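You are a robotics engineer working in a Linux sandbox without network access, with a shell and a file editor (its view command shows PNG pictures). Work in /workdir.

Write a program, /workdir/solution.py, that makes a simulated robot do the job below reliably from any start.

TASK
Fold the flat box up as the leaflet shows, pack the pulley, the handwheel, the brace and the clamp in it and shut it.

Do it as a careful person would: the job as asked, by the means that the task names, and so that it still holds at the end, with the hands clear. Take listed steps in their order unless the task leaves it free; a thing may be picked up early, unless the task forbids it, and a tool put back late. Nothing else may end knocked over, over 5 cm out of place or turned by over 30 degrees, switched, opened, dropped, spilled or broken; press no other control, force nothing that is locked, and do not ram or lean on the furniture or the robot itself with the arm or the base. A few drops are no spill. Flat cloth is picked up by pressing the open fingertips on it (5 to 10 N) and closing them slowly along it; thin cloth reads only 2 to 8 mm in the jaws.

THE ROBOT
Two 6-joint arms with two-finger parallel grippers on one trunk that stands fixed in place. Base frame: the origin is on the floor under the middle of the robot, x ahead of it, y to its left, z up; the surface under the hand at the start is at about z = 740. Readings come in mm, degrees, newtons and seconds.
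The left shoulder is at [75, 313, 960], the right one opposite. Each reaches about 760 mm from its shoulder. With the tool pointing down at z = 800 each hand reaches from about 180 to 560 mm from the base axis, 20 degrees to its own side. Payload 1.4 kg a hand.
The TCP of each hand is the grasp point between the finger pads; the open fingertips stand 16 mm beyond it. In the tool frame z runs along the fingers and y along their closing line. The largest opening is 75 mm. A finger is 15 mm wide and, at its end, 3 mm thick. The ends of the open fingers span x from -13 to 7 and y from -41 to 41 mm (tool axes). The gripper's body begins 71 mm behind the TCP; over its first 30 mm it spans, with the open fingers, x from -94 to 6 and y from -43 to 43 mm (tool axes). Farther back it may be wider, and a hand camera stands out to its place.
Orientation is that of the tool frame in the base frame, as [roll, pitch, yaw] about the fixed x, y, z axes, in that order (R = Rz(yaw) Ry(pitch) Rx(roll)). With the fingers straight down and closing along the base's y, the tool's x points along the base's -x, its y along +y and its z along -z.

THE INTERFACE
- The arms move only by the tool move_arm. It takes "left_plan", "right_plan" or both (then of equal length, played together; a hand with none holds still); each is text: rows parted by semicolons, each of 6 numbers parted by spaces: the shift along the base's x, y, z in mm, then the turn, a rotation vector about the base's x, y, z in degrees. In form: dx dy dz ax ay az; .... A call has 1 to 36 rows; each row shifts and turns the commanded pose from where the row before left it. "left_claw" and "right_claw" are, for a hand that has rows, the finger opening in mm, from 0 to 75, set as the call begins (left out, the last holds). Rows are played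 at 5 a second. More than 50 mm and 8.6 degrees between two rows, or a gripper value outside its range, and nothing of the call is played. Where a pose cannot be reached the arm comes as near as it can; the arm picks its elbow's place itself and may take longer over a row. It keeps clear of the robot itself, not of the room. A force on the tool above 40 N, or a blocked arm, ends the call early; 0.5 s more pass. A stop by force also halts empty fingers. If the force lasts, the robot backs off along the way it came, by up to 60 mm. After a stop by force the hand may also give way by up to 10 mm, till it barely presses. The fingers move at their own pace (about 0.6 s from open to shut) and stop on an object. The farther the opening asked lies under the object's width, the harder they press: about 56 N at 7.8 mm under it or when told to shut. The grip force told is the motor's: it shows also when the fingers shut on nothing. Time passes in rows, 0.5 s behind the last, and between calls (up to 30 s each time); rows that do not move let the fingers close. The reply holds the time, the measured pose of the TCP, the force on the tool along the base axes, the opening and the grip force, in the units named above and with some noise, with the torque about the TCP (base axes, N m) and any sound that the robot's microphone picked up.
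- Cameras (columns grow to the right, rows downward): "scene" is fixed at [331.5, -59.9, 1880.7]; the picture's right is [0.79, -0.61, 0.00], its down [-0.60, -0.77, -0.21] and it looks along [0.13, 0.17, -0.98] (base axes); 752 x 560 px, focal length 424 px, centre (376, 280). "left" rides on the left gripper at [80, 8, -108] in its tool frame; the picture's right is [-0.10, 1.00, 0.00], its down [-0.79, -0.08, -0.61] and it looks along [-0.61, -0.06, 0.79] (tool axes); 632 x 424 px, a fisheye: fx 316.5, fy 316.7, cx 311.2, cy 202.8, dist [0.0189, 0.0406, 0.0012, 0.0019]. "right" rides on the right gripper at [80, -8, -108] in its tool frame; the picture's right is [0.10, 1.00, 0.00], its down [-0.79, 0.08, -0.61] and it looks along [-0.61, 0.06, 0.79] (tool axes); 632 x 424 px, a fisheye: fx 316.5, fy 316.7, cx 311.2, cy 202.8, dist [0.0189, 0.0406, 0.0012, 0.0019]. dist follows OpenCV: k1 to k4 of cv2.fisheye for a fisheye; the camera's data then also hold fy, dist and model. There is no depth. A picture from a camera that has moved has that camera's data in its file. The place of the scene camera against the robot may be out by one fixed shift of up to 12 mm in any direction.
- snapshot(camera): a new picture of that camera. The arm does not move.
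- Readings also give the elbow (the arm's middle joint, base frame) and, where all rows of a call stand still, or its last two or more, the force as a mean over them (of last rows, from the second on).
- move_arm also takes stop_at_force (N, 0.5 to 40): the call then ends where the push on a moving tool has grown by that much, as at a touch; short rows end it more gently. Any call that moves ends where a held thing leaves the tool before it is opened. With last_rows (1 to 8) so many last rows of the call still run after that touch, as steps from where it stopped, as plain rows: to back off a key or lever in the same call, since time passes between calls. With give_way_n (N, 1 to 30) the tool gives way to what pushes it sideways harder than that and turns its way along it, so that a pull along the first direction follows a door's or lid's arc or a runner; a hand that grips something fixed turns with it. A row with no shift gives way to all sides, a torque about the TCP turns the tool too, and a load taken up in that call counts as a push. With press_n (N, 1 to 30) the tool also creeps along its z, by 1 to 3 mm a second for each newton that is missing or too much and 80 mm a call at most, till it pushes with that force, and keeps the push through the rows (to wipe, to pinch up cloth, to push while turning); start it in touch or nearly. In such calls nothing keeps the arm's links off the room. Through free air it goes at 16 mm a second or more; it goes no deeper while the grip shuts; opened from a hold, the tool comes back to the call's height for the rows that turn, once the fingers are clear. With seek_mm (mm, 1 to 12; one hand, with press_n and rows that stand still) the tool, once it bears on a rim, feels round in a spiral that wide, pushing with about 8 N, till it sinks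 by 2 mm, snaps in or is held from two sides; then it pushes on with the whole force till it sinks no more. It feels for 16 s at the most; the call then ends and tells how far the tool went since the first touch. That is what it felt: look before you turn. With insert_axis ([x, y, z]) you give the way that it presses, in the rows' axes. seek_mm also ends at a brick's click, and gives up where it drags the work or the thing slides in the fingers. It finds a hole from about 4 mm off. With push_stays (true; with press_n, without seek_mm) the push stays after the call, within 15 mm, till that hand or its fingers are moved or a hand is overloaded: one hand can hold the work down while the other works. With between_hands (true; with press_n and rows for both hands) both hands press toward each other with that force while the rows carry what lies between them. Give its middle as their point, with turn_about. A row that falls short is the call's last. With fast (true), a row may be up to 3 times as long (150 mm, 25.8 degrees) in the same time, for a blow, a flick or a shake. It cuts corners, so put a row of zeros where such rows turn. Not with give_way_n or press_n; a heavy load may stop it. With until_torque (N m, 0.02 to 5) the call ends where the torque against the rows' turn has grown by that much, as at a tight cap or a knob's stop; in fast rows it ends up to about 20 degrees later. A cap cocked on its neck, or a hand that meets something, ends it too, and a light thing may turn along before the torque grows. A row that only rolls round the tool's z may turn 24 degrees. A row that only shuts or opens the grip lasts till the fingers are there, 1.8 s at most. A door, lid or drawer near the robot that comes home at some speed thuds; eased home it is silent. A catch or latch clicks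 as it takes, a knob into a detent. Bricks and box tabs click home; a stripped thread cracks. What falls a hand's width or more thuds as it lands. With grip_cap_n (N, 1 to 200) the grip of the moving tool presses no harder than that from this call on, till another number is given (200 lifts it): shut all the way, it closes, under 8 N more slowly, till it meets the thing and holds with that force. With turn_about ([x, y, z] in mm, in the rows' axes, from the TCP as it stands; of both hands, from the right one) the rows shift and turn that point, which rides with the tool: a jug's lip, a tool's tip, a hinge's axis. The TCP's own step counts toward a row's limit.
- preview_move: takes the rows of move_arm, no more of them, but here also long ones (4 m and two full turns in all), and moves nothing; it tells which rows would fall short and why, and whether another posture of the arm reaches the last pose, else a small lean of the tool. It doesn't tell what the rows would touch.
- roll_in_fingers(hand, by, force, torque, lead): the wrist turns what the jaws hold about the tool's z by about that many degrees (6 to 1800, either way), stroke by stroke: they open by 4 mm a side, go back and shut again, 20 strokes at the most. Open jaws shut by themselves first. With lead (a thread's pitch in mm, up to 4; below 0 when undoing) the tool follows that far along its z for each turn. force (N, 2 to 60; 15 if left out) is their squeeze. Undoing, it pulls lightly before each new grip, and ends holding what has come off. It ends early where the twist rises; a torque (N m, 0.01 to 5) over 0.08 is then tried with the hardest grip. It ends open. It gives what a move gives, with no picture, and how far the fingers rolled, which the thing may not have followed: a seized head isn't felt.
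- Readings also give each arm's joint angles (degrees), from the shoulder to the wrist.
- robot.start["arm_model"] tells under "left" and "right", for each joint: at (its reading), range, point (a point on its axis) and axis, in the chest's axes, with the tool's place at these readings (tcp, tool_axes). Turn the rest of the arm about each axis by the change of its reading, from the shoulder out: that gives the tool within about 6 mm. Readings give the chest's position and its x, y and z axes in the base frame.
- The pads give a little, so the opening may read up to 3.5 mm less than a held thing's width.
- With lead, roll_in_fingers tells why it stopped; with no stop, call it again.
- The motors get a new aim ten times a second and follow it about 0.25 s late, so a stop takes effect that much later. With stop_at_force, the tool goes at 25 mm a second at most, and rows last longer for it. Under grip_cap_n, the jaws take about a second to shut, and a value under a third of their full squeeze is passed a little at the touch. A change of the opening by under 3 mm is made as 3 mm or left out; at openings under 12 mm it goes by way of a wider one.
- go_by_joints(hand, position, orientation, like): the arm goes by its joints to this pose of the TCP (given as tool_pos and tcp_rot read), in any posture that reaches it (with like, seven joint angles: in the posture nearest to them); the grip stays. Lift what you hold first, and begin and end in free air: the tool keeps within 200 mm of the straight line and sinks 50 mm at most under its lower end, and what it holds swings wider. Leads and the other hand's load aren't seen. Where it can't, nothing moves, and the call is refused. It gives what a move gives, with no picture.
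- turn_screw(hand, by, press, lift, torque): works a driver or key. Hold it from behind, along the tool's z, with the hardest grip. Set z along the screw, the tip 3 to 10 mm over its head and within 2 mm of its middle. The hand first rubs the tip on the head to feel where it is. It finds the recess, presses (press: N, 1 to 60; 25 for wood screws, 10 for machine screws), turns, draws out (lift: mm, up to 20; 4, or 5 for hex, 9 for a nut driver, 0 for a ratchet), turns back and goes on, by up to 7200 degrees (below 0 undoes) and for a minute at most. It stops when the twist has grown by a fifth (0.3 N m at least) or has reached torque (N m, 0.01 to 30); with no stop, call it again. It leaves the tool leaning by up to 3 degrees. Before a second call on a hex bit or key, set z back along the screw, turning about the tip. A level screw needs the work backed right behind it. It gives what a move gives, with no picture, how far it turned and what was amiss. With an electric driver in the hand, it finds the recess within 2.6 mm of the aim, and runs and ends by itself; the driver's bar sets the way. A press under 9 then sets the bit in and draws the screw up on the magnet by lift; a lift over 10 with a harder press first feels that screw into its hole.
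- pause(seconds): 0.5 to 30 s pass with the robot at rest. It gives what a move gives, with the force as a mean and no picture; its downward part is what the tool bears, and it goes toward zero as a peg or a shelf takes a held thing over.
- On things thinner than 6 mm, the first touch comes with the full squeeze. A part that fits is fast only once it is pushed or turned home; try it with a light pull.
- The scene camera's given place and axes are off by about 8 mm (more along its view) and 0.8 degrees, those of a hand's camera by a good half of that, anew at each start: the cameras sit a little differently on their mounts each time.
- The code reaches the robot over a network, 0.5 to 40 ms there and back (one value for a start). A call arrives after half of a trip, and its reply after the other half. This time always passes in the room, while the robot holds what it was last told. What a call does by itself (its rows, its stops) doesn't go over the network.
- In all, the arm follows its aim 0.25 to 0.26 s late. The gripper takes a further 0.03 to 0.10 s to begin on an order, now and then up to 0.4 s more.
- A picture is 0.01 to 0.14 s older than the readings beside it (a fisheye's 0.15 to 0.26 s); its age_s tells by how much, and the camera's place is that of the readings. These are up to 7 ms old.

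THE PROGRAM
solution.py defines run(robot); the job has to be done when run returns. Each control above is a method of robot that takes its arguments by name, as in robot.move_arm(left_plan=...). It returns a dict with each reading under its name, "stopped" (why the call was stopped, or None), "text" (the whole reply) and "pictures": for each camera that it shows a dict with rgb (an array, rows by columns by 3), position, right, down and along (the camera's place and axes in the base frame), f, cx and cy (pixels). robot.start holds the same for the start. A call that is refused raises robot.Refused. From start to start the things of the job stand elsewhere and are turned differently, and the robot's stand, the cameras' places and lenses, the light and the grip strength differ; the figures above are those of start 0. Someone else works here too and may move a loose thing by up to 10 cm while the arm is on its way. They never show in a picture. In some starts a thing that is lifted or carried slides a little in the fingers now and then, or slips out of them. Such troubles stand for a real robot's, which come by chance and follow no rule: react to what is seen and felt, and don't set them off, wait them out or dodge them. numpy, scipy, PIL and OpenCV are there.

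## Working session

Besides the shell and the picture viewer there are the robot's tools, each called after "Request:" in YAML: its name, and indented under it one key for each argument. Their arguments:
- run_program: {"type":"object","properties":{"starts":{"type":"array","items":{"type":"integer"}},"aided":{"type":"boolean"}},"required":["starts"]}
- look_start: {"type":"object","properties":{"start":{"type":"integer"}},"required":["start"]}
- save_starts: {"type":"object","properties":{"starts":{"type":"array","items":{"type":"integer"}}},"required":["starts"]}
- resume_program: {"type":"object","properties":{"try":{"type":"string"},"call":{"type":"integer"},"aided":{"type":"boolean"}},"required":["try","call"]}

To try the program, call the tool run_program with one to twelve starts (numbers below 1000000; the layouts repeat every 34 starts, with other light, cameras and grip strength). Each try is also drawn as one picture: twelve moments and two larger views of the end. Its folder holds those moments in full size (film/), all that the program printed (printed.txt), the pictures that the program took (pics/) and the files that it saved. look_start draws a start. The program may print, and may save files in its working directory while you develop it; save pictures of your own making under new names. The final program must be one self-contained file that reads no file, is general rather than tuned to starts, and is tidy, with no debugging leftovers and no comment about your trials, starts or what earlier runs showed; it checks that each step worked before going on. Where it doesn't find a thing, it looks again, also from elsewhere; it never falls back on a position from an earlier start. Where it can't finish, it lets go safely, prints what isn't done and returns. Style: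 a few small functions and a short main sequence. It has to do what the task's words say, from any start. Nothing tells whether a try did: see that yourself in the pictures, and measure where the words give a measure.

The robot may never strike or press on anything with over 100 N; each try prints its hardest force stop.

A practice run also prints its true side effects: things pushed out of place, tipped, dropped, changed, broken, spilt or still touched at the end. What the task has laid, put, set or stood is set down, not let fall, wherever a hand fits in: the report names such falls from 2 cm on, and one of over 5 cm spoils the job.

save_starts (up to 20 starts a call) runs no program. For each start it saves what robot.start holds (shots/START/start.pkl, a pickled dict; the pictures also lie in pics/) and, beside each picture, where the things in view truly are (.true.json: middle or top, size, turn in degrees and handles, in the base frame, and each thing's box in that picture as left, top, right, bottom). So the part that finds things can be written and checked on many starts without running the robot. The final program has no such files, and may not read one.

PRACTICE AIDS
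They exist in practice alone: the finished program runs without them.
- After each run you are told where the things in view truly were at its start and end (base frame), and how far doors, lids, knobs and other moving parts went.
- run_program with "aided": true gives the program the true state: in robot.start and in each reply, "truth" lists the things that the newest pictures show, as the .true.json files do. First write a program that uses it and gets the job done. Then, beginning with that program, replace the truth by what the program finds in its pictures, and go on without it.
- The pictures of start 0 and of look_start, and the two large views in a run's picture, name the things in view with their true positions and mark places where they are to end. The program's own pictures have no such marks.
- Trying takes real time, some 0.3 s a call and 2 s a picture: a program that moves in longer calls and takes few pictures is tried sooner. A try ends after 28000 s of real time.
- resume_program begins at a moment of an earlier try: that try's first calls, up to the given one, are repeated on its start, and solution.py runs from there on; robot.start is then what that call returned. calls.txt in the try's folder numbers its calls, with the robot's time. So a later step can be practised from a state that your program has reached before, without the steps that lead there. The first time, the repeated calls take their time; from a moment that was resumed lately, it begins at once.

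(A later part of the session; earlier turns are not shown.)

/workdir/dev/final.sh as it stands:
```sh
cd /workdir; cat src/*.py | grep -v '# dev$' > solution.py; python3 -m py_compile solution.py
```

```bash
cd /workdir && sh dev/final.sh && awk 'length>120' solution.py; grep -n "trace\|truth\|open(" solution.py; wc -l solution.py; sed -n 1,420p solution.py
```

```text
1840 solution.py
"""Folds the flat box, packs the four parts and shuts it.

Box frame: origin at the middle of the box's floor on the table, +y toward the lid, z up.
Lengths are in mm, angles in degrees, forces in N.
"""
import re
from contextlib import suppress
from functools import partial
from itertools import chain, product
from typing import NamedTuple

import cv2
import numpy as np
from scipy.ndimage import map_coordinates
from scipy.spatial.transform import Rotation

X, Y, Z = np.eye(3)
TABLE = 740.0
SIDE = {'left': 1, 'right': -1}
OTHER = {'left': 'right', 'right': 'left'}
DOWN = np.diag([-1.0, 1.0, -1.0])


class Failed(Exception):
    """A step did not give what it should."""


def need(ok, what):
    if not ok:
        raise Failed(what)


# ---------------------------------------------------------------- geometry and arm model

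def rot(axis, deg):
    x, y, z = axis
    K = np.array([[0, -z, y], [z, 0, -x], [-y, x, 0]]) / np.sqrt(x * x + y * y + z * z)
    a = np.radians(deg)
    return np.eye(3) + np.sin(a) * K + (1 - np.cos(a)) * K @ K


def turned(v):
    a = np.linalg.norm(v)
    return rot(v, a) if a > 1e-9 else np.eye(3)


def rotvec(R):
    return np.degrees(Rotation.from_matrix(R).as_rotvec())


def wrap(deg):
    return (deg + 180) % 360 - 180


def upright(yaw):
    """The tool pointing down, its fingers closing along the direction yaw + 90."""
    return rot(Z, yaw) @ DOWN


WRIST_TO_TCP = np.array([44, 0, 166.3])
LOW = np.array([-148, -88, 16, -88, 2, -118])
HIGH = np.array([173, 118, 175, 88, 178, 118])
JOINT_STIFFNESS = np.array([333, 333, 333, 15, 15, 15.0])  # N m per radian


def fk(hand, q, err=np.zeros(8)):
    """TCP pose at joint angles q; err: shift and tilt of the arm's foot, errors of its lengths."""
    m = SIDE[hand]
    R = turned([err[3], err[4], 0]) @ rot(Z, -m * q[0])
    p = np.array([60, 300.0 * m, 919]) + err[:3] + R @ [20, 0, 41]
    R = R @ rot(Y, q[1])
    p = p + R @ [0, 0, 264 + err[5]]
    R = R @ rot(Y, q[2] - 90)
    p = p + R @ [245 + err[6], 0, 60]
    R = R @ rot(Y, q[3] - 90)
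    p = p + R @ [0, 0, -74 - err[7]]
    R = R @ rot(X, m * (q[4] - 90)) @ rot(Z, m * q[5]) @ DOWN
    return p + R @ WRIST_TO_TCP, R


def ik(hand, p, R):
    """Joint angles for a TCP pose, and the margin to the nearest limit (below 0: out of reach)."""
    m = SIDE[hand]
    w = p - R @ WRIST_TO_TCP - [60, 300 * m, 960]
    a = np.arctan2(w[1], w[0])
    L = rot(Z, -np.degrees(a)) @ R
    lean, tilt = np.arcsin(np.clip(L[1, 2], -1, 1)), np.arctan2(L[0, 2], -L[2, 2])
    r, z = np.hypot(w[0], w[1]) - 20 - 74 * np.sin(tilt), w[2] + 74 * np.cos(tilt)
    upper, fore, span = 264.0, np.hypot(245, 60), np.hypot(r, z)
    c = (span ** 2 - upper ** 2 - fore ** 2) / (2 * upper * fore)
    elbow = np.arccos(np.clip(c, -1, 1))
    q2 = np.arctan2(r, z) - np.arctan2(fore * np.sin(elbow), upper + fore * np.cos(elbow))
    q3 = elbow + np.arctan2(60, 245)
    B = (rot(Y, -np.degrees(tilt)) @ rot(X, np.degrees(lean)) @ DOWN).T @ L
    q = np.degrees([-m * a, q2, q3, np.pi - tilt - q2 - q3, np.pi / 2 + m * lean,
                    -m * np.arctan2(B[1, 0], B[0, 0])])
    return q, min(np.min(q - LOW), np.min(HIGH - q), upper + fore - span)


BULK = np.array([(0, 0, 16), (-47, 0, -25), (110, 0, -105), *product((-94, 6), (-43, 43), (-66, -100))])  # of a gripper
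TRUNK_FRONT, TRUNK_TOP = 166.0, 862.0


def body_gap(hand, p, R):
    """How far the gripper is from the robot's trunk, shoulder and mast."""
    x, y, z = (p + BULK @ R.T).T
    shoulder = np.maximum(np.hypot(x - 60, y - 300 * SIDE[hand]) - 72, z - 1120)
    return min(*np.maximum(x - TRUNK_FRONT, z - TRUNK_TOP), *shoulder, *np.hypot(x, y) - 90)


def leeway(hand, p, R):
    return min(ik(hand, p, R)[1], body_gap(hand, p, R))


def kept_clear(hand, p, R):
    """A pose, moved ahead as far as it takes to pass the robot's body."""
    ahead = next((x for x in range(0, 80, 5) if body_gap(hand, p + x * X, R) > 15), 0)
    return p + ahead * X, R


def drawn_in(hand, p, R):
    """Joint angles for a pose that is moved toward the arm's foot as far as it takes to keep the elbow bent."""
    inward = np.r_[[60, 300 * SIDE[hand]] - p[:2], 0]
    nearer = (ik(hand, p + k * inward, R)[0] for k in np.arange(0, 0.25, 0.01))
    return np.clip(next((q for q in nearer if q[2] > 30), ik(hand, p, R)[0]), LOW + 3, HIGH - 3)


def jacobian(hand, q, point):
    """How a point of the tool moves with each joint, in m per radian."""
    def place(angles):
        p, R = fk(hand, angles)
        return p + R @ point
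    here = place(q)
    return np.array([place(q + 0.01 * e) - here for e in np.eye(6)]).T / np.radians(10)


# ---------------------------------------------------------------- the box as hinged panels

def mirrored(points):
    return [(-x, y) for x, y in points[::-1]]


def whole(half):
    return half + mirrored(half)


# name: parent, a point on the hinge, the way the panel lies from it, outline (all on the flat blank)
PANELS = {
    'floor': (None, None, None, whole([(96.5, -84), (96.5, 84)])),
    'front': ('floor', (0, -84), (0, -1), whole([(97.3, -132.5), (97.3, -84)])),
    'rim': ('front', (0, -132.5), (0, -1), whole([(94, -139), (94, -132.5)])),
    'inner': ('rim', (0, -139), (0, -1),
              whole([(37, -186), (38, -189), (68, -189), (69, -186), (91, -186), (94, -139)])),
    'back': ('floor', (0, 84), (0, 1), whole([(96.6, 84), (96.6, 132)])),
    'lid': ('back', (0, 132), (0, 1), whole([(93.5, 132), (93.5, 290)])),
    'flap': ('lid', (0, 290), (0, 1), whole([(87, 290), (75, 329.2)])),
}
for s, end, flip in ((1, 'near', list), (-1, 'far', mirrored)):
    PANELS.update({
        end + ' side': ('floor', (96.5 * s, 0), (s, 0), flip([(96.5, -81), (144.7, -81), (144.7, 81), (96.5, 81)])),
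        end + ' front ear': (end + ' side', (120 * s, -81), (0, -1),
                             flip([(100.2, -81), (100.2, -139.8), (133.2, -139.9), (143, -120), (143, -81)])),
        end + ' back ear': (end + ' side', (120 * s, 81), (0, 1),
                            flip([(100.2, 81), (142.8, 81), (142.7, 118), (133, 136.2), (100.2, 136.2)])),
        end + ' wing': ('lid', (93.5 * s, 200), (s, 0),
                        flip([(93.5, 139), (103, 141), (113, 148), (122, 163), (132, 184), (131.6, 270), (93.5, 284)])),
    })
FOLDS = list(PANELS)[1:]


def rim_samples(outline, gap=5.0):
    """Points along an outline, and the outline's direction at each."""
    points, ways = [], []
    for a, b in zip(np.array(outline, float), np.roll(outline, -1, 0)):
        length = np.linalg.norm(b - a)
        n = max(1, int(length / gap))
        points += [a + (b - a) * (k + 0.5) / n for k in range(n)]
        ways += [(b - a) / length] * n
    return np.c_[points, np.zeros(len(points))], np.c_[ways, np.zeros(len(ways))]


RIMS = {name: rim_samples(panel[3]) for name, panel in PANELS.items()}
OWNER = np.concatenate([[name] * len(RIMS[name][0]) for name in PANELS])


def carried_by(name):
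    return [name] + [c for child, panel in PANELS.items() if panel[0] == name for c in carried_by(child)]


MOVES_WITH = {name: np.isin(OWNER, carried_by(name)) for name in FOLDS}


class Box:
    """The box's place and fold angles; called with a point of the box frame, it gives that in the base frame."""

    def __init__(self, state):
        self.centre, self.yaw = np.array([state[0], state[1], TABLE]), state[2]
        self.R = rot(Z, self.yaw)
        self.fold = dict(zip(FOLDS, state[3:]))
        self.frames, self.hinges = {'floor': (self(0, 0, 1.5), self.R)}, {}
        for name in FOLDS:
            parent, point, way, _ = PANELS[name]
            origin, R = self.frames[parent]
            point, axis = np.array([*point, 0.0]), np.array([way[1], -way[0], 0.0])
            Q = rot(axis, self.fold[name])
            self.frames[name] = origin + R @ (point - Q @ point), R @ Q
            self.hinges[name] = origin + R @ point, R @ axis

    def __call__(self, x, y, z):
        return self.centre + self.R @ [x, y, z]

    def rims(self):
        """Points on all panels' rims, with the rim's direction and the panel's normal at each."""
        parts = [(origin + RIMS[name][0] @ R.T, RIMS[name][1] @ R.T, np.tile(R[:, 2], (len(RIMS[name][0]), 1)))
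                 for name, (origin, R) in self.frames.items()]
        return [np.concatenate(part) for part in zip(*parts)]


# ---------------------------------------------------------------- pictures

MOUNT = {hand: (np.array([79.8, 7.8 * m, -107.7]),
                Rotation.from_matrix([[-0.0974 * m, 0.9952, 0], [-0.787, -0.077 * m, -0.6121],
                                      [-0.6092, -0.0596 * m, 0.7908]]).as_matrix()) for hand, m in SIDE.items()}
FINGERTIP = np.array([5.8, 1.7, 16.0])  # the corner of a fingertip that tops it in the hand camera's picture


class Picture:
    """A picture with its lens, and what in it is card (+1), bare table (-1) or neither (0)."""

    def __init__(self, name, data, white=None):
        self.name, self.data = name, data
        self.place = np.array(data['position'], float)
        self.axes = Rotation.from_matrix([data['right'], data['down'], data['along']]).as_matrix()
        rgb = data['rgb'].astype(np.float32)
        self.blue = cv2.GaussianBlur(rgb[..., 2], (0, 0), 0.6)
        log = np.log(cv2.GaussianBlur(rgb, (0, 0), 0.9) + 4)
        self.light = np.exp(log.mean(2))
        orange = log[..., 1] - log[..., 2]
        burnt = (log[..., 0] > np.log(253)) & (orange > 0.6) & (orange < 1.05)
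        log[burnt, 0] = np.maximum(log[..., 0], log[..., 1] + orange)[burnt]
        colour = np.dstack([log[..., 0] - log[..., 2], log[..., 1] - (log[..., 0] + log[..., 2]) / 2])
        if white is None:
            bright = (self.light > np.percentile(self.light, 70)) & (np.abs(colour[..., 0] - 0.09) < 0.22)
            white = np.median(colour[bright], 0)
        self.white, self.colour = white, colour - white
        warm, green = self.colour[..., 0], self.colour[..., 1]
        card = (warm > 0.21) & (warm < 0.75) & (np.abs(green - 0.05) < 0.09) & (self.light > 22)
        self.kind = card.astype(np.float32) - ((warm <= 0.21) & (self.light > 62))
        if name != 'scene':
            self.kind[320:] = 0
            R = self.axes.T @ MOUNT[name][1]
            self.joints = ik(name, self.place - R @ MOUNT[name][0], R)[0]

    def pixels(self, v):
        """Pixels of points given in the camera's frame."""
        d = self.data
        if 'dist' not in d:
            return v[..., :2] / v[..., 2:] * d['f'] + [d['cx'] - 0.5, d['cy'] - 0.5]
        r = np.hypot(v[..., 0], v[..., 1]) + 1e-9
        a = np.minimum(np.arctan2(r, v[..., 2]), 1.55)
        a = a * (1 + sum(k * a ** (2 * i + 2) for i, k in enumerate(d['dist'])))
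        return v[..., :2] * (a / r)[..., None] * [d['f'], d['fy']] + [d['cx'] - 0.5, d['cy'] - 0.5]

    def read(self, image, uv):
        return map_coordinates(image, [uv[..., 1], uv[..., 0]], order=1)

    def drawn(self, outlines):
        """Mask of the panels, given the pixels of their rims."""
        mask = np.zeros(self.kind.shape, np.uint8)
        for uv in outlines:
            for name in PANELS:
                cv2.fillPoly(mask, [np.round(uv[OWNER == name] * 8).astype(np.int32)], 1, shift=3)
        return mask

    def card_edges(self, uv, outward, reach):
        """How far out from each point the nearest edge from card to table lies, and where one was found."""
        steps = np.arange(-reach.max() - 5, reach.max() + 5.5).round()
        kind = self.read(self.kind, uv[:, None] + outward[:, None] * steps[:, None])
        edge = (kind[:, :-7] > 0.5) & (kind[:, 2:-5] > 0.5) & (kind[:, 5:-2] < -0.5) & (kind[:, 7:] < -0.5)
        middle = steps[:-7] + 3.5
        cost = np.where(edge & (np.abs(middle) <= reach[:, None]), np.abs(middle), np.inf)
        found, rough = np.isfinite(cost.min(1)), middle[cost.argmin(1)]
        fine = rough[:, None] + np.arange(-4, 4.1, 0.5)
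        blue = self.read(self.blue, uv[:, None] + outward[:, None] * fine[..., None])
        rise = blue[:, 2:] - blue[:, :-2]
        rows, k = np.arange(len(uv)), rise[:, 1:-1].argmax(1) + 1
        a, b, c = rise[rows, k - 1], rise[rows, k], rise[rows, k + 1]
        shift = fine[rows, k + 1] + 0.25 * np.clip((a - c) / np.minimum(a - 2 * b + c, -1e-6), -2, 2)
        return shift, found & (b > 3)

    def fingertip(self, near):
        """The top of the dark finger that ends near a pixel, or None where its background is dark too."""
        u, v = np.round(near).astype(int) - [30, 28]
        patch = cv2.resize(self.data['rgb'][v:v + 68, u:u + 60].max(2).astype(np.float32), None, fx=4, fy=4)
        patch = cv2.GaussianBlur(patch, (0, 0), 2)
        level = (np.median(patch[:60]) + np.percentile(patch[-40:], 15)) / 2
        for _ in range(2):
            count, labels, stats, _ = cv2.connectedComponentsWithStats((patch < level).astype(np.uint8))
            if count < 2:
                return None
            finger = labels == 1 + stats[1:, 4].argmax()
            top, widths = finger.any(1).argmax(), finger.sum(1)
            if not (14 < top < 210 and widths[top + 16] < 46 and 52 < widths[top + 60] < 92):
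                return None
            middle = np.nonzero(finger[top:top + 8])[1].mean()
            level = (patch[top - 12, int(middle)] + patch[top + 20, int(middle)]) / 2
        return np.array([u + (middle + 0.5) / 4 - 0.5, v + top / 4 - 0.5])


# ---------------------------------------------------------------- what is known of box, cameras and arms

PLACE, ANGLES, SCENE = np.arange(3), np.arange(3, 3 + len(FOLDS)), np.arange(17, 23)
ARM = {'left': np.arange(23, 49), 'right': np.arange(49, 75)}  # joint offsets, foot and lengths, camera mount, play
PLAY = np.array([0.12, 0.1, 0.15, 0.3, 0.3, 0.4])
AGREES = 0.55  # the share of the box's outline that a picture has to bear out


def any_of(name, angles):
    return [{name: angle} for angle in angles]


class Belief:
    """One Kalman filter over the box's place and folds and the errors of cameras and arms."""

    def __init__(self):
        arm = np.r_[0.6, 0.8, 1, 2.5, 2, 2.5, 4, 3, 3, 0.25, 0.25, 1.5, 2, 1.5, 4, 4, 6, 0.4, 0.4, 0.4, PLAY]
        self.x = np.zeros(75)
        self.P = np.diag(np.r_[15, 15, 3, [0.3] * len(FOLDS), 10, 10, 12, 0.8, 0.8, 0.8, arm, arm] ** 2)
        self.joints, self.white, self.made, self.locked = {}, {}, (None, None), {}

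    @property
    def box(self):
        if not np.array_equal(self.made[0], self.x[:17]):
            self.made = self.x[:17].copy(), Box(self.x[:17])
        return self.made[1]

    def loosen(self, which, spread):
        self.P[which, which] += np.square(spread)

    def expect(self, folds, spread):
        """Take it that these folds now stand at about these angles."""
        for name, angle in folds.items():
            i = ANGLES[FOLDS.index(name)]
            self.P[i], self.P[:, i] = 0, 0
            self.x[i], self.P[i, i] = angle, spread ** 2

    def true_pose(self, hand, q, x=None):
        e = (self.x if x is None else x)[ARM[hand]]
        return fk(hand, q + e[:6] + e[20:], e[6:14])

    def camera(self, pic, x=None):
        """Place and axes of the camera that took a picture."""
        x = self.x if x is None else x
        if pic.name == 'scene':
            return pic.place + x[SCENE[:3]], turned(x[SCENE[3:]]) @ pic.axes
        p, R = self.true_pose(pic.name, pic.joints, x)
        e, (place, axes) = x[ARM[pic.name][14:20]], MOUNT[pic.name]
        return p + R @ (place + e[:3]), turned(e[3:]) @ axes @ R.T

    def project(self, pic, points):
        place, axes = self.camera(pic)
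        return pic.pixels((points - place) @ axes.T)

    def picture(self, name, data):
        pic = Picture(name, data, self.white.get(name))
        self.white[name] = pic.white
        if name != 'scene':
            keep = np.exp(-np.abs(pic.joints - self.joints.get(name, pic.joints)).max() / 25) * 0.95
            play, self.joints[name] = ARM[name][20:], pic.joints
            self.x[play] *= keep
            self.P[play] *= keep
            self.P[:, play] *= keep
            self.loosen(play, PLAY * np.sqrt(1 - keep ** 2))
        return pic

    def outline(self, pic, x):
        """The box's outline in a picture: pixels, outward normals, and how each point moves with the state."""
        box, (place, axes) = Box(x[:17]), self.camera(pic, x)
        points, ways, normals = box.rims()

        def seen(p):
            return pic.pixels((p - place) @ axes.T)
        faces = seen(points + 1.5 * normals), seen(points - 1.5 * normals)
        mask = pic.drawn(faces).astype(np.float32)
        along = seen(points + 0.5 * ways) - seen(points - 0.5 * ways)
        across = along[:, ::-1] * [1, -1] / (np.linalg.norm(along, axis=1)[:, None] + 1e-9)
        index, outward = np.tile(np.arange(len(points)), 2), np.r_[across, -across]
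        upper = (((faces[0] - faces[1])[index] * outward).sum(1) > 0)[:, None]
        uv = np.where(upper, faces[0][index], faces[1][index])
        free = sum(pic.read(mask, uv + k * outward) for k in (2, 4, 7)) < 0.3
        size = (632, 318) if pic.name != 'scene' else pic.kind.shape[::-1]
        free &= (uv > 6).all(1) & (uv < np.subtract(size, 6)).all(1)
        index, outward, uv = index[free], outward[free], uv[free]
        points = points[index] + np.where(upper[free], 1.5, -1.5) * normals[index]
        slope = np.stack([((seen(points + 0.1 * e) - uv) * outward).sum(1) * 10 for e in np.eye(3)], 1)
        H = np.zeros((len(uv), len(x)))
        H[:, :2] = slope[:, :2]
        H[:, 2] = np.radians((np.cross(Z, points - box.centre) * slope).sum(1))
        for i, name in zip(ANGLES, FOLDS):
            point, axis = box.hinges[name]
            H[:, i] = np.radians((np.cross(axis, points - point) * slope).sum(1)) * MOVES_WITH[name][index]
        for i in SCENE if pic.name == 'scene' else ARM[pic.name]:
            place2, axes2 = self.camera(pic, x + 0.01 * np.eye(len(x))[i])
            H[:, i] = (((points - place2) @ axes2.T @ axes + place - points) * slope).sum(1) * 100
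        return uv, outward, H

    def fit(self, pic):
        """Take in a picture's outline of the box if it agrees; gives the share of the outline that does."""
        x, known = self.x, np.linalg.inv(self.P)
        for shrink in (1, 1, 0.6, 0.35, 0.2, 0.1, 0.05, 0, 0):
            uv, outward, H = self.outline(pic, x)
            if len(uv) < 12:
                return 0.0
            reach = np.clip(3 * shrink * np.sqrt(np.einsum('ij,jk,ik->i', H, self.P, H, optimize=True)), 3.5, 70)
            shift, found = pic.card_edges(uv, outward, reach)
            if found.sum() < 12:
                return 0.0
            A, r, scale = H[found], shift[found], np.maximum(reach[found] / 6, 0.6)
            step = np.zeros(len(x))
            for k in range(4):
```

```bash
cd /workdir && sed -n 420,850p solution.py
```

```text
            for k in range(4):
                weight = 1 / (1 + ((r - A @ step) / (scale * (3 if k == 0 else 1))) ** 2) / (2.5 * scale) ** 2
                information = known + (A.T * weight) @ A
                step = np.linalg.solve(information, A.T @ (weight * r) - known @ (x - self.x))
            x = x + step
        inside, outside, blue_in, blue_out = (pic.read(layer, uv + k * outward)
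                                              for layer in (pic.kind, pic.blue) for k in (-3, 4))
        telling = (inside != 0) & (outside != 0) & ((inside < 0) | (outside > 0) | (blue_out > blue_in + 12))
        good = (np.abs(r - A @ step) < 1.5).sum()
        share = good / max(telling.sum(), good, 22)
        if share > AGREES:
            self.x, self.P = x, np.linalg.inv(information)
        return share

    def fit_fingertips(self, pic, width):
        """Take in where a hand's camera sees its own fingertips; gives how many it saw."""
        mount, count = ARM[pic.name][14:20], 0
        for finger in (1, -1):
            def seen(e):
                tip = (FINGERTIP + width / 2 * Y) * [1, finger, 1]
                return pic.pixels(turned(e[3:]) @ MOUNT[pic.name][1] @ (tip - MOUNT[pic.name][0] - e[:3]))
            e = self.x[mount]
            found = pic.fingertip(seen(e))
            if found is not None:
                H = np.zeros((2, len(self.x)))
                H[:, mount] = np.array([seen(e + 0.01 * k) - seen(e) for k in np.eye(6)]).T * 100
                S, miss = H @ self.P @ H.T + np.eye(2), found - seen(e)
                if miss @ np.linalg.solve(S, miss) < 20:
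                    gain = self.P @ H.T @ np.linalg.inv(S)
                    self.x, self.P, count = self.x + gain @ miss, self.P - gain @ H @ self.P, count + 1
        return count

    def from_above(self, pic, image, height=3.0):
        """A picture's layer laid out on the table: 4 mm cells, rows along x from 0, columns along y from -800."""
        xs, ys = np.meshgrid(np.arange(0, 1000, 4.0), np.arange(-800, 600, 4.0), indexing='ij')
        uv = self.project(pic, np.dstack([xs, ys, np.full_like(xs, TABLE + height)])).astype(np.float32)
        return cv2.remap(image, uv[..., 0], uv[..., 1], cv2.INTER_LINEAR)

    def search(self, pics, turns):
        """Set the box's place to where, among these turns, its shape covers the most card in the pictures."""
        kind = np.clip(sum(self.from_above(pic, pic.kind) for pic in pics), -1, 1)
        kind, best = np.pad(kind, 90), (-np.inf,)
        for yaw in turns:
            box = Box(np.r_[self.x[:2], yaw, self.x[ANGLES]])
            points, eye = box.rims()[0], self.camera(pics[0])[0]
            points = eye + (points - eye) * (eye[2] - TABLE - 3) / (eye[2] - points[:, 2:])
            corners = np.round((points - box.centre)[:, 1::-1] / 4 + 90).astype(np.int32)
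            shape = np.zeros((181, 181), np.uint8)
            for name in PANELS:
                cv2.fillPoly(shape, [corners[OWNER == name]], 1)
            pattern = 2 * shape.astype(np.float32) - cv2.dilate(shape, np.ones((9, 9), np.uint8))
            _, score, _, (j, i) = cv2.minMaxLoc(cv2.matchTemplate(kind, pattern, cv2.TM_CCORR))
            best = max(best, (score / shape.sum(), 4 * i, 4 * j - 800, yaw))
        self.P[PLACE], self.P[:, PLACE] = 0, 0
        self.x[PLACE] = best[1:]
        self.loosen(PLACE, [20, 20, 3])
        return best[0]

    def search_folds(self, pic, guesses):
        """Set some folds to that of these guesses at which the box's shape agrees best with a picture."""
        def score(guess):
            points, _, normals = Box([*self.x[PLACE], *(self.box.fold | guess).values()]).rims()
            mask = pic.drawn([self.project(pic, points + k * normals) for k in (1.5, -1.5)])
            return pic.kind[mask > 0].sum() - sum(abs(angle - self.box.fold[name]) for name, angle in guess.items()) / 2
        self.expect(max(guesses, key=score), 6)

    def match(self, pic, guesses=()):
        """Takes in a picture, doubting ever more of what was believed; tells whether it shows the box.

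        guesses: the angles that some folds may have come to.
        """
        before, fits, given = (self.x.copy(), self.P.copy()), [], [guesses] if guesses else []
        any_fold = [any_of(name, self.box.fold[name] + np.arange(-45, 46, 5))
                    for name in FOLDS if name not in self.locked and not (guesses and name in guesses[0])]
        stages = (0.5, given, 0), (6, given, 0.04), (None, given, 0.08), (3, given + any_fold, 0.2)
        for spread, sought, doubt in stages:
            self.x, self.P = map(np.copy, before)
            if spread:
                self.loosen(PLACE, [spread, spread, spread / 4])
            else:
                self.search([pic], self.box.yaw + np.arange(-40, 41, 2))
            for _ in range(2 if sought else 1):
                for some in sought:
                    self.search_folds(pic, some)
                share = self.fit(pic)
            fits.append((share - doubt, self.x, self.P))
            share, x, P = max(fits, key=lambda fit: fit[0])
            if share > 0.8:
                break
        self.x, self.P = (x, P) if share > AGREES else before
        return share > AGREES


# ---------------------------------------------------------------- moving and looking

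class Touch(NamedTuple):
    """A fingertip's place, the tool's axes and its push, in the box frame."""
    point: tuple
    R: np.ndarray
    force: tuple = (0, 0, 0)
    finger: float = 0.0  # where that tip is on the closing line
    spill: float = 0.0  # how far from it, along that line, the push acts

    def by(self, shift):
        return self._replace(point=np.add(self.point, shift))

    def pushing(self, *force):
        return self._replace(force=force)


class Plane:
    """Touches in an upright plane through a point of the box frame; the fingers close along its way."""

    def __init__(self, origin, way, flip, lean):
        self.origin, self.way = np.array([*origin, 0.0]), np.array([*way, 0.0])
        self.R = rot(self.way, lean) @ upright(np.degrees(np.arctan2(way[1], way[0])) - 90 * flip)
        self.flip = flip

    def __call__(self, x, z, pitch, finger=0.0, force=(0, 0), spill=0.0):
        """x, finger and the force's first part count along the way; at a positive pitch the tips point that way."""
        return Touch(self.origin + x * self.way + (z - 0.5) * Z, rot(np.cross(self.way, Z), pitch) @ self.R,
                     force[0] * self.way + force[1] * Z, self.flip * finger, self.flip * spill)

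    def tip(self, job, hand, finger):
        place = job.tip(hand, self.flip * finger) - self.origin
        return place @ self.way, place[2]


GIVE = 0.11  # mm per N that the fingers yield unseen by the motors
SLACK = np.array([0.25, 0.3, 0.35, 0.35, 0.35, 0.4])  # how far friction keeps each joint behind its aim


class Job:
    """The robot, the pose last asked of each hand, and what is believed of the box."""

    def __init__(self, robot):
        self.robot, self.now, self.belief = robot, dict(robot.start), Belief()
        self.aim = {hand: self.reading(hand) for hand in SIDE}
        self.parts, self.laid, self.places, self.edge, self.room = {}, set(), {}, None, np.inf
        self.clicks, self.mishaps = 0, 0

    @property
    def box(self):
        return self.belief.box

    def reading(self, hand):
        return (np.array(self.now[hand + '_tool_pos'], float),
                Rotation.from_euler('xyz', self.now[hand + '_tcp_rot'], degrees=True).as_matrix())

    def width(self, hand):
        return self.now[hand + '_gripper_width']

    def grip(self, hand):
        return self.now[hand + '_grip_force']

    def push(self, hand):
        return -self.box.R.T @ self.now[hand + '_contact_force']

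    def tip(self, hand, finger=0.0):
        """Where a fingertip is, in the box frame."""
        p, R = self.belief.true_pose(hand, ik(hand, *self.reading(hand))[0])
        return self.box.R.T @ (p + R @ [0, finger, 16] - self.box.centre)

    def command(self, hand, touch):
        """The pose to ask for so that the soft arm ends at a touch."""
        box, finger = self.box, np.array([0, touch.finger, 16])
        force, R = box.R @ touch.force, box.R @ touch.R
        p = box(*touch.point) + GIVE * force - R @ finger
        ask = p, R
        for _ in range(2):
            got = self.belief.true_pose(hand, ik(hand, *ask)[0])
            ask = ask[0] + p - got[0], R @ got[1].T @ ask[1]
        if not force.any():
            return ask
        q = ik(hand, *ask)[0]
        bent = fk(hand, q + np.degrees(jacobian(hand, q, finger + touch.spill * Y).T @ force / JOINT_STIFFNESS))
        return bent[0] + ask[0] - fk(hand, q)[0], bent[1]

    def margin(self, hand, touches):
        return min(leeway(hand, *self.command(hand, touch)) for touch in touches)

    def choose(self, hand, options, touches, enough=6):
        """The first option whose touches are well within reach (more so after a mishap), or the nearest to that."""
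        best = (-np.inf, None)
        for option in options:
            best = max(best, (self.margin(hand, touches(*option)), option), key=lambda pair: pair[0])
            if best[0] >= enough + 4 * self.mishaps:
                break
        need(best[0] > -25, f'the {hand} hand does not reach there')
        return best[1]

    def plane(self, hand, touches):
        """The plane along the box's middle, from front to back, leaned so that a hand reaches some touches."""
        options = [((0, 0), (0, 1), -1, lean) for lean in (0, 10, 20, 30, 40)]
        return Plane(*self.choose(hand, options, lambda *option: touches(Plane(*option))))

    def play(self, ways, step, turn, hold, **settings):
        """Takes the hands through poses; tells whether they got to the end."""
        rows, leads_to = {hand: [] for hand in ways}, []
        for k in range(max(map(len, ways.values()))):
            legs = {}
            for hand, way in ways.items():
                (p0, R0), (p, R) = self.aim[hand], way[min(k, len(way) - 1)]
                legs[hand], self.aim[hand] = np.r_[p - p0, rotvec(R @ R0.T)], (p, R)
            n = 1 + int(max(max(np.linalg.norm(d[:3]) / step, np.linalg.norm(d[3:]) / turn) for d in legs.values()))
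            leads_to += [k] * n
            for hand, leg in legs.items():
                rows[hand] += [' '.join(f'{v:.3f}' for v in leg / n)] * n
        leads_to += leads_to[-1:] * hold
        for i in range(0, len(leads_to), 36):
            plans = {h + '_plan': '; '.join((rows[h] + ['0 0 0 0 0 0'] * hold)[i:i + 36]) for h in ways}
            self.now.update(self.robot.move_arm(**plans, **settings))
            self.clicks += self.now['text'].count('click')
            stopped, wanted = self.now['stopped'], dict(self.aim)
            if stopped or 'out of reach' in self.now['text']:
                self.aim.update({h: self.reading(h) for h in (SIDE if stopped else ways)})
                slipped = re.search(r'row (\d+).*left the tool', stopped or '')
                if not slipped:
                    return False
                k = leads_to[min(i + int(slipped[1]), len(leads_to)) - 1]
                return self.play({h: ways.get(h, [])[k:] or [wanted[h]] for h in SIDE}, step, turn, hold, **settings)
        return True

    def move(self, hand, touches, claw=None, cap=200, step=10, turn=8, hold=0, other=None):
        """Takes a hand through touches, and with it the other hand through its own."""
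        ways = {hand: [self.command(hand, touch) for touch in touches]}
        if other:
            ways[OTHER[hand]] = [self.command(OTHER[hand], touch) for touch in other]
        grip = {} if claw is None else {hand + '_claw': float(np.clip(claw, 0, 75)), 'grip_cap_n': cap}
        done = self.play(ways, step, turn, hold, **grip)
        need(not self.now['stopped'], 'a hand has met something')
        return done

    def feel(self, hand, touch):
        """Sets the fingertips down lightly; tells how much higher than a touch they find what is there."""
        for z in (5, 2, -1, -4):
            self.move(hand, [touch.by((z + 3) * Z), touch.by(z * Z).pushing(0, 0, -6)], step=8)
            if self.push(hand)[2] < -8:
                break
        return (self.tip(hand, touch.finger) - 0.06 * self.push(hand) - touch.point)[2]

    def wait(self, seconds):
        self.now.update(self.robot.pause(seconds=seconds))

    def fly(self, hand, pose, claw=None, height=120):
        """Takes a hand up, by its joints across, and down to a pose in free air."""
        def rise(p, R):
            lift = max(TABLE + height - p[2], 0)
            return [drawn_in(hand, p + k * lift * Z, R) for k in ((0.5, 1) if lift else (0,))]
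        grip = {} if claw is None else {hand + '_claw': claw, 'grip_cap_n': 200}
        if hand == 'right':
            height = max(height, self.box.rims()[0][:, 2].max() - TABLE + 60)
        for _ in range(2):
            up, down = rise(*self.aim[hand]), rise(*pose)[::-1]
            across = np.linspace(up[-1], down[0], int(np.abs(down[0] - up[-1]).max() / 7) + 2)[1:-1]
            way = [*(fk(hand, q) for q in up), *(kept_clear(hand, *fk(hand, q)) for q in across),
                   *(fk(hand, q) for q in down), pose]
            if self.play({hand: way}, 48, 8.4, 1, **grip):
                q = ik(hand, *self.reading(hand))[0]
                self.aim[hand] = fk(hand, q + np.clip(ik(hand, *pose)[0] - q, -SLACK, SLACK))
                return
            need(not self.now['stopped'], f'the {hand} hand has met something')
            if np.linalg.norm(self.aim[hand][0] - pose[0]) < 20:
                return
        raise Failed(f'the {hand} hand does not get through')

    def hover(self, hand, touch, claw=None, height=120):
        self.fly(hand, self.command(hand, touch), claw, height)

    def home(self, hand, height=120):
        place = np.array([250, 500.0 * SIDE[hand], 940])
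        if np.linalg.norm(self.aim[hand][0] - place) > 30:
            self.fly(hand, (place, upright(30 * SIDE[hand])), height=height)

    def picture(self, camera):
        if camera in SIDE:
            self.wait(0.5)  # a picture is older than its readings, so the arm has to be at rest
        return self.belief.picture(camera, self.robot.snapshot(camera=camera)['pictures'][camera])

    def look(self, camera, guesses=()):
        """Brings the belief up to date from a new picture, and gives that."""
        pic = self.picture(camera)
        seen = self.belief.match(pic, guesses)
        need(seen, 'the box is not as expected')
        return pic

    def approach(self, hand, touch, claw, height=120):
        """Brings a hand to a touch in free air and makes sure from there where the box is."""
        for _ in range(3):
            self.hover(hand, touch, claw, height)
            before = self.box(*touch.point)
            self.look(hand)
            shift = np.linalg.norm(self.box(*touch.point) - before)
            need(shift < 35, 'the box has been moved')
            if shift < 12:
                return

    def spot(self, place):
        """A place on the table in the box frame."""
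        return self.box.R.T @ ([*place, TABLE] - self.box.centre)

    def riding(self, touch, pose):
        """Where a touch on the box comes to when the box is brought to a pose."""
        R = rot(Z, pose[2] - self.box.yaw)
        return Touch(self.spot(pose[:2]) + R @ touch.point, R @ touch.R)

    def heading(self, hand, spot):
        """The direction from an arm's foot to a spot, in the box frame."""
        x, y = spot - self.spot((60, 300 * SIDE[hand]))[:2]
        return np.degrees(np.arctan2(y, x))

    def view(self, hand, target, ways, height=130, lean=0):
        """A touch from which the hand's camera looks at a spot of the box frame, along one of these directions."""
        outward = rot(Z, self.heading(hand, target)) @ X

        def poses(tilt, way):
            point = [*target, height] - 90 * rot(Z, way) @ X - 2 * tilt * outward
            return [Touch(point, rot(np.cross(outward, Z), tilt) @ rot(outward, lean) @ upright(way))]
        return poses(*self.choose(hand, product((0, 10, -10, 20, 35, 50), ways), poses, 9))[0]


# ---------------------------------------------------------------- what lies on the table

PARTS = {'pulley': (1.27, 0.0), 'handwheel': (-0.86, 0.41), 'brace': (-0.58, -0.46), 'clamp': (1.23, 0.40)}
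PART_TOP, TRAY_SIZE = 22.0, 170.0


def cells(points):
    """Columns and rows of base-frame points in a view from above."""
    return np.round((np.asarray(points)[..., 1::-1] + [800, 0]) / 4).astype(np.int32)


def coloured_like(pic, part):
    """Which pixels of a picture have a part's colour, strong or pale."""
    colour = np.array(PARTS[part]) * [1, 2]
    seen = pic.colour * [1, 2]
    strength = seen @ colour / (colour @ colour)
    off = np.linalg.norm(seen - strength[..., None] * colour, axis=2)
    return ((strength > 0.5) & (off < 0.1 + 0.25 * strength) & (pic.light > 18)).astype(np.float32)


def spots_of(belief, pic, part):
    """Middles of the patches in a picture that have a part's colour and size."""
    mask = (belief.from_above(pic, coloured_like(pic, part), PART_TOP - 4) > 0.4).astype(np.uint8)
    mask = cv2.morphologyEx(mask, cv2.MORPH_CLOSE, np.ones((4, 4), np.uint8), anchor=(1, 1))
    _, _, stats, middles = cv2.connectedComponentsWithStats(mask)
    return [np.array([4 * v, 4 * u - 800]) for (u, v), (_, _, w, h, area) in zip(middles, stats)
            if area > 15 and 6 < max(w, h) < 21]


def parts_in(belief, pic):
    """The places of the four parts if a picture shows them together, else None."""
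    groups = np.array(list(product(*(spots_of(belief, pic, part) for part in PARTS))))
    if len(groups):
        spread = np.linalg.norm(groups - groups.mean(1, keepdims=True), axis=2).max(1)
        if spread.min() < 130:
            return dict(zip(PARTS, groups[spread.argmin()]))
    return None


def front_edge(belief, pics):
    """The x at which the bright table top begins."""
    light = np.hstack([belief.from_above(pic, np.where(pic.kind > 0, 0, pic.light), 0)[:, 75:275] for pic in pics])
    with np.errstate(all='ignore'):
        rise = np.where((light[6:] > 62) & (light[:-6] > 5), np.log(light[6:] / light[:-6]), np.nan)[:85]
    steep = np.array([(row > 0.2).sum() / max(np.isfinite(row).sum(), 40) for row in rise])
    return 4.0 * np.nonzero(steep >= 0.8 * min(steep.max(), 0.7))[0].max() + 4


def coloured_cells(belief, pic):
    """The cells in which a picture shows neither table nor card, but something of strong colour."""
    warm, green = pic.colour[..., 0], pic.colour[..., 1]
    odd = ((warm > 0.85) | (warm < -0.4) | (np.abs(green) > 0.25)) & (pic.light > 20)
    odd = belief.from_above(pic, odd.astype(np.float32), 10) > 0.6
    return cv2.morphologyEx(odd.astype(np.uint8), cv2.MORPH_OPEN, np.ones((3, 3), np.uint8))


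def clutter_in(belief, pics, parts):
    """Cells that coloured things, the parts' tray or the robot's stand take up."""
    clutter = np.max([coloured_cells(belief, pic) for pic in pics], 0)
    middle, _, turn = cv2.minAreaRect(cells(list(parts.values())))
    corners = cv2.boxPoints((middle, (TRAY_SIZE / 4, TRAY_SIZE / 4), turn))
    return cv2.fillPoly(cv2.circle(clutter, (200, 0), 22, 1, -1), [corners.round().astype(np.int32)], 1)


# ---------------------------------------------------------------- finding things and sliding the blank

MIDDLE = np.array([0, 70.0, 0])  # of the flat blank
PRESS, PULL = 7, 6  # the fingertips' push onto the card, and along it


def lookouts(job, hand):
    """Pictures of the table: the scene camera's, and then those of a hand's camera from several places."""
    job.home('right')
    job.home('left')
    yield job.picture('scene')
    for heading in SIDE[hand] * np.array([-20, -50, 12]):
        job.fly(hand, ([60, 300 * SIDE[hand], 1000] + 245 * rot(Z, heading) @ X, upright(heading)), 75, 220)
        yield job.picture(hand)


def find_box(job):
    """Finds the box anew, wherever it is; gives the picture that shows it."""
    spread = 75 if job.belief.locked else 180  # with its walls up, it looks much the same turned half round
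    turns = job.box.yaw + np.arange(-spread, spread, 3)
    for pic in lookouts(job, 'right'):
        score = job.belief.search([pic], turns)
        if score > (0.75 if pic.name == 'scene' else 0.4) and job.belief.match(pic):
            return pic
    raise Failed('the box is not to be seen')


def calibrate(job, hand, target):
    """Shows a hand's camera the box from several sides, which tells the errors of arm and camera."""
    pics = []
    for turn, lean in ((0, 0), (-65, -18), (65, 18)):
        way = job.heading(hand, target)
        job.hover(hand, job.view(hand, target, (way + turn, way + turn / 2), 150, lean), 75)
        pics.append(job.picture(hand))
        job.belief.fit_fingertips(pics[-1], job.width(hand))
        need(job.belief.fit(pics[-1]) > AGREES, 'the box is not as expected')
    return pics


def find_parts(job):
    for pic in lookouts(job, 'left'):
        parts = parts_in(job.belief, pic)
        if parts:
            return parts
    raise Failed('the parts are not to be seen')
```

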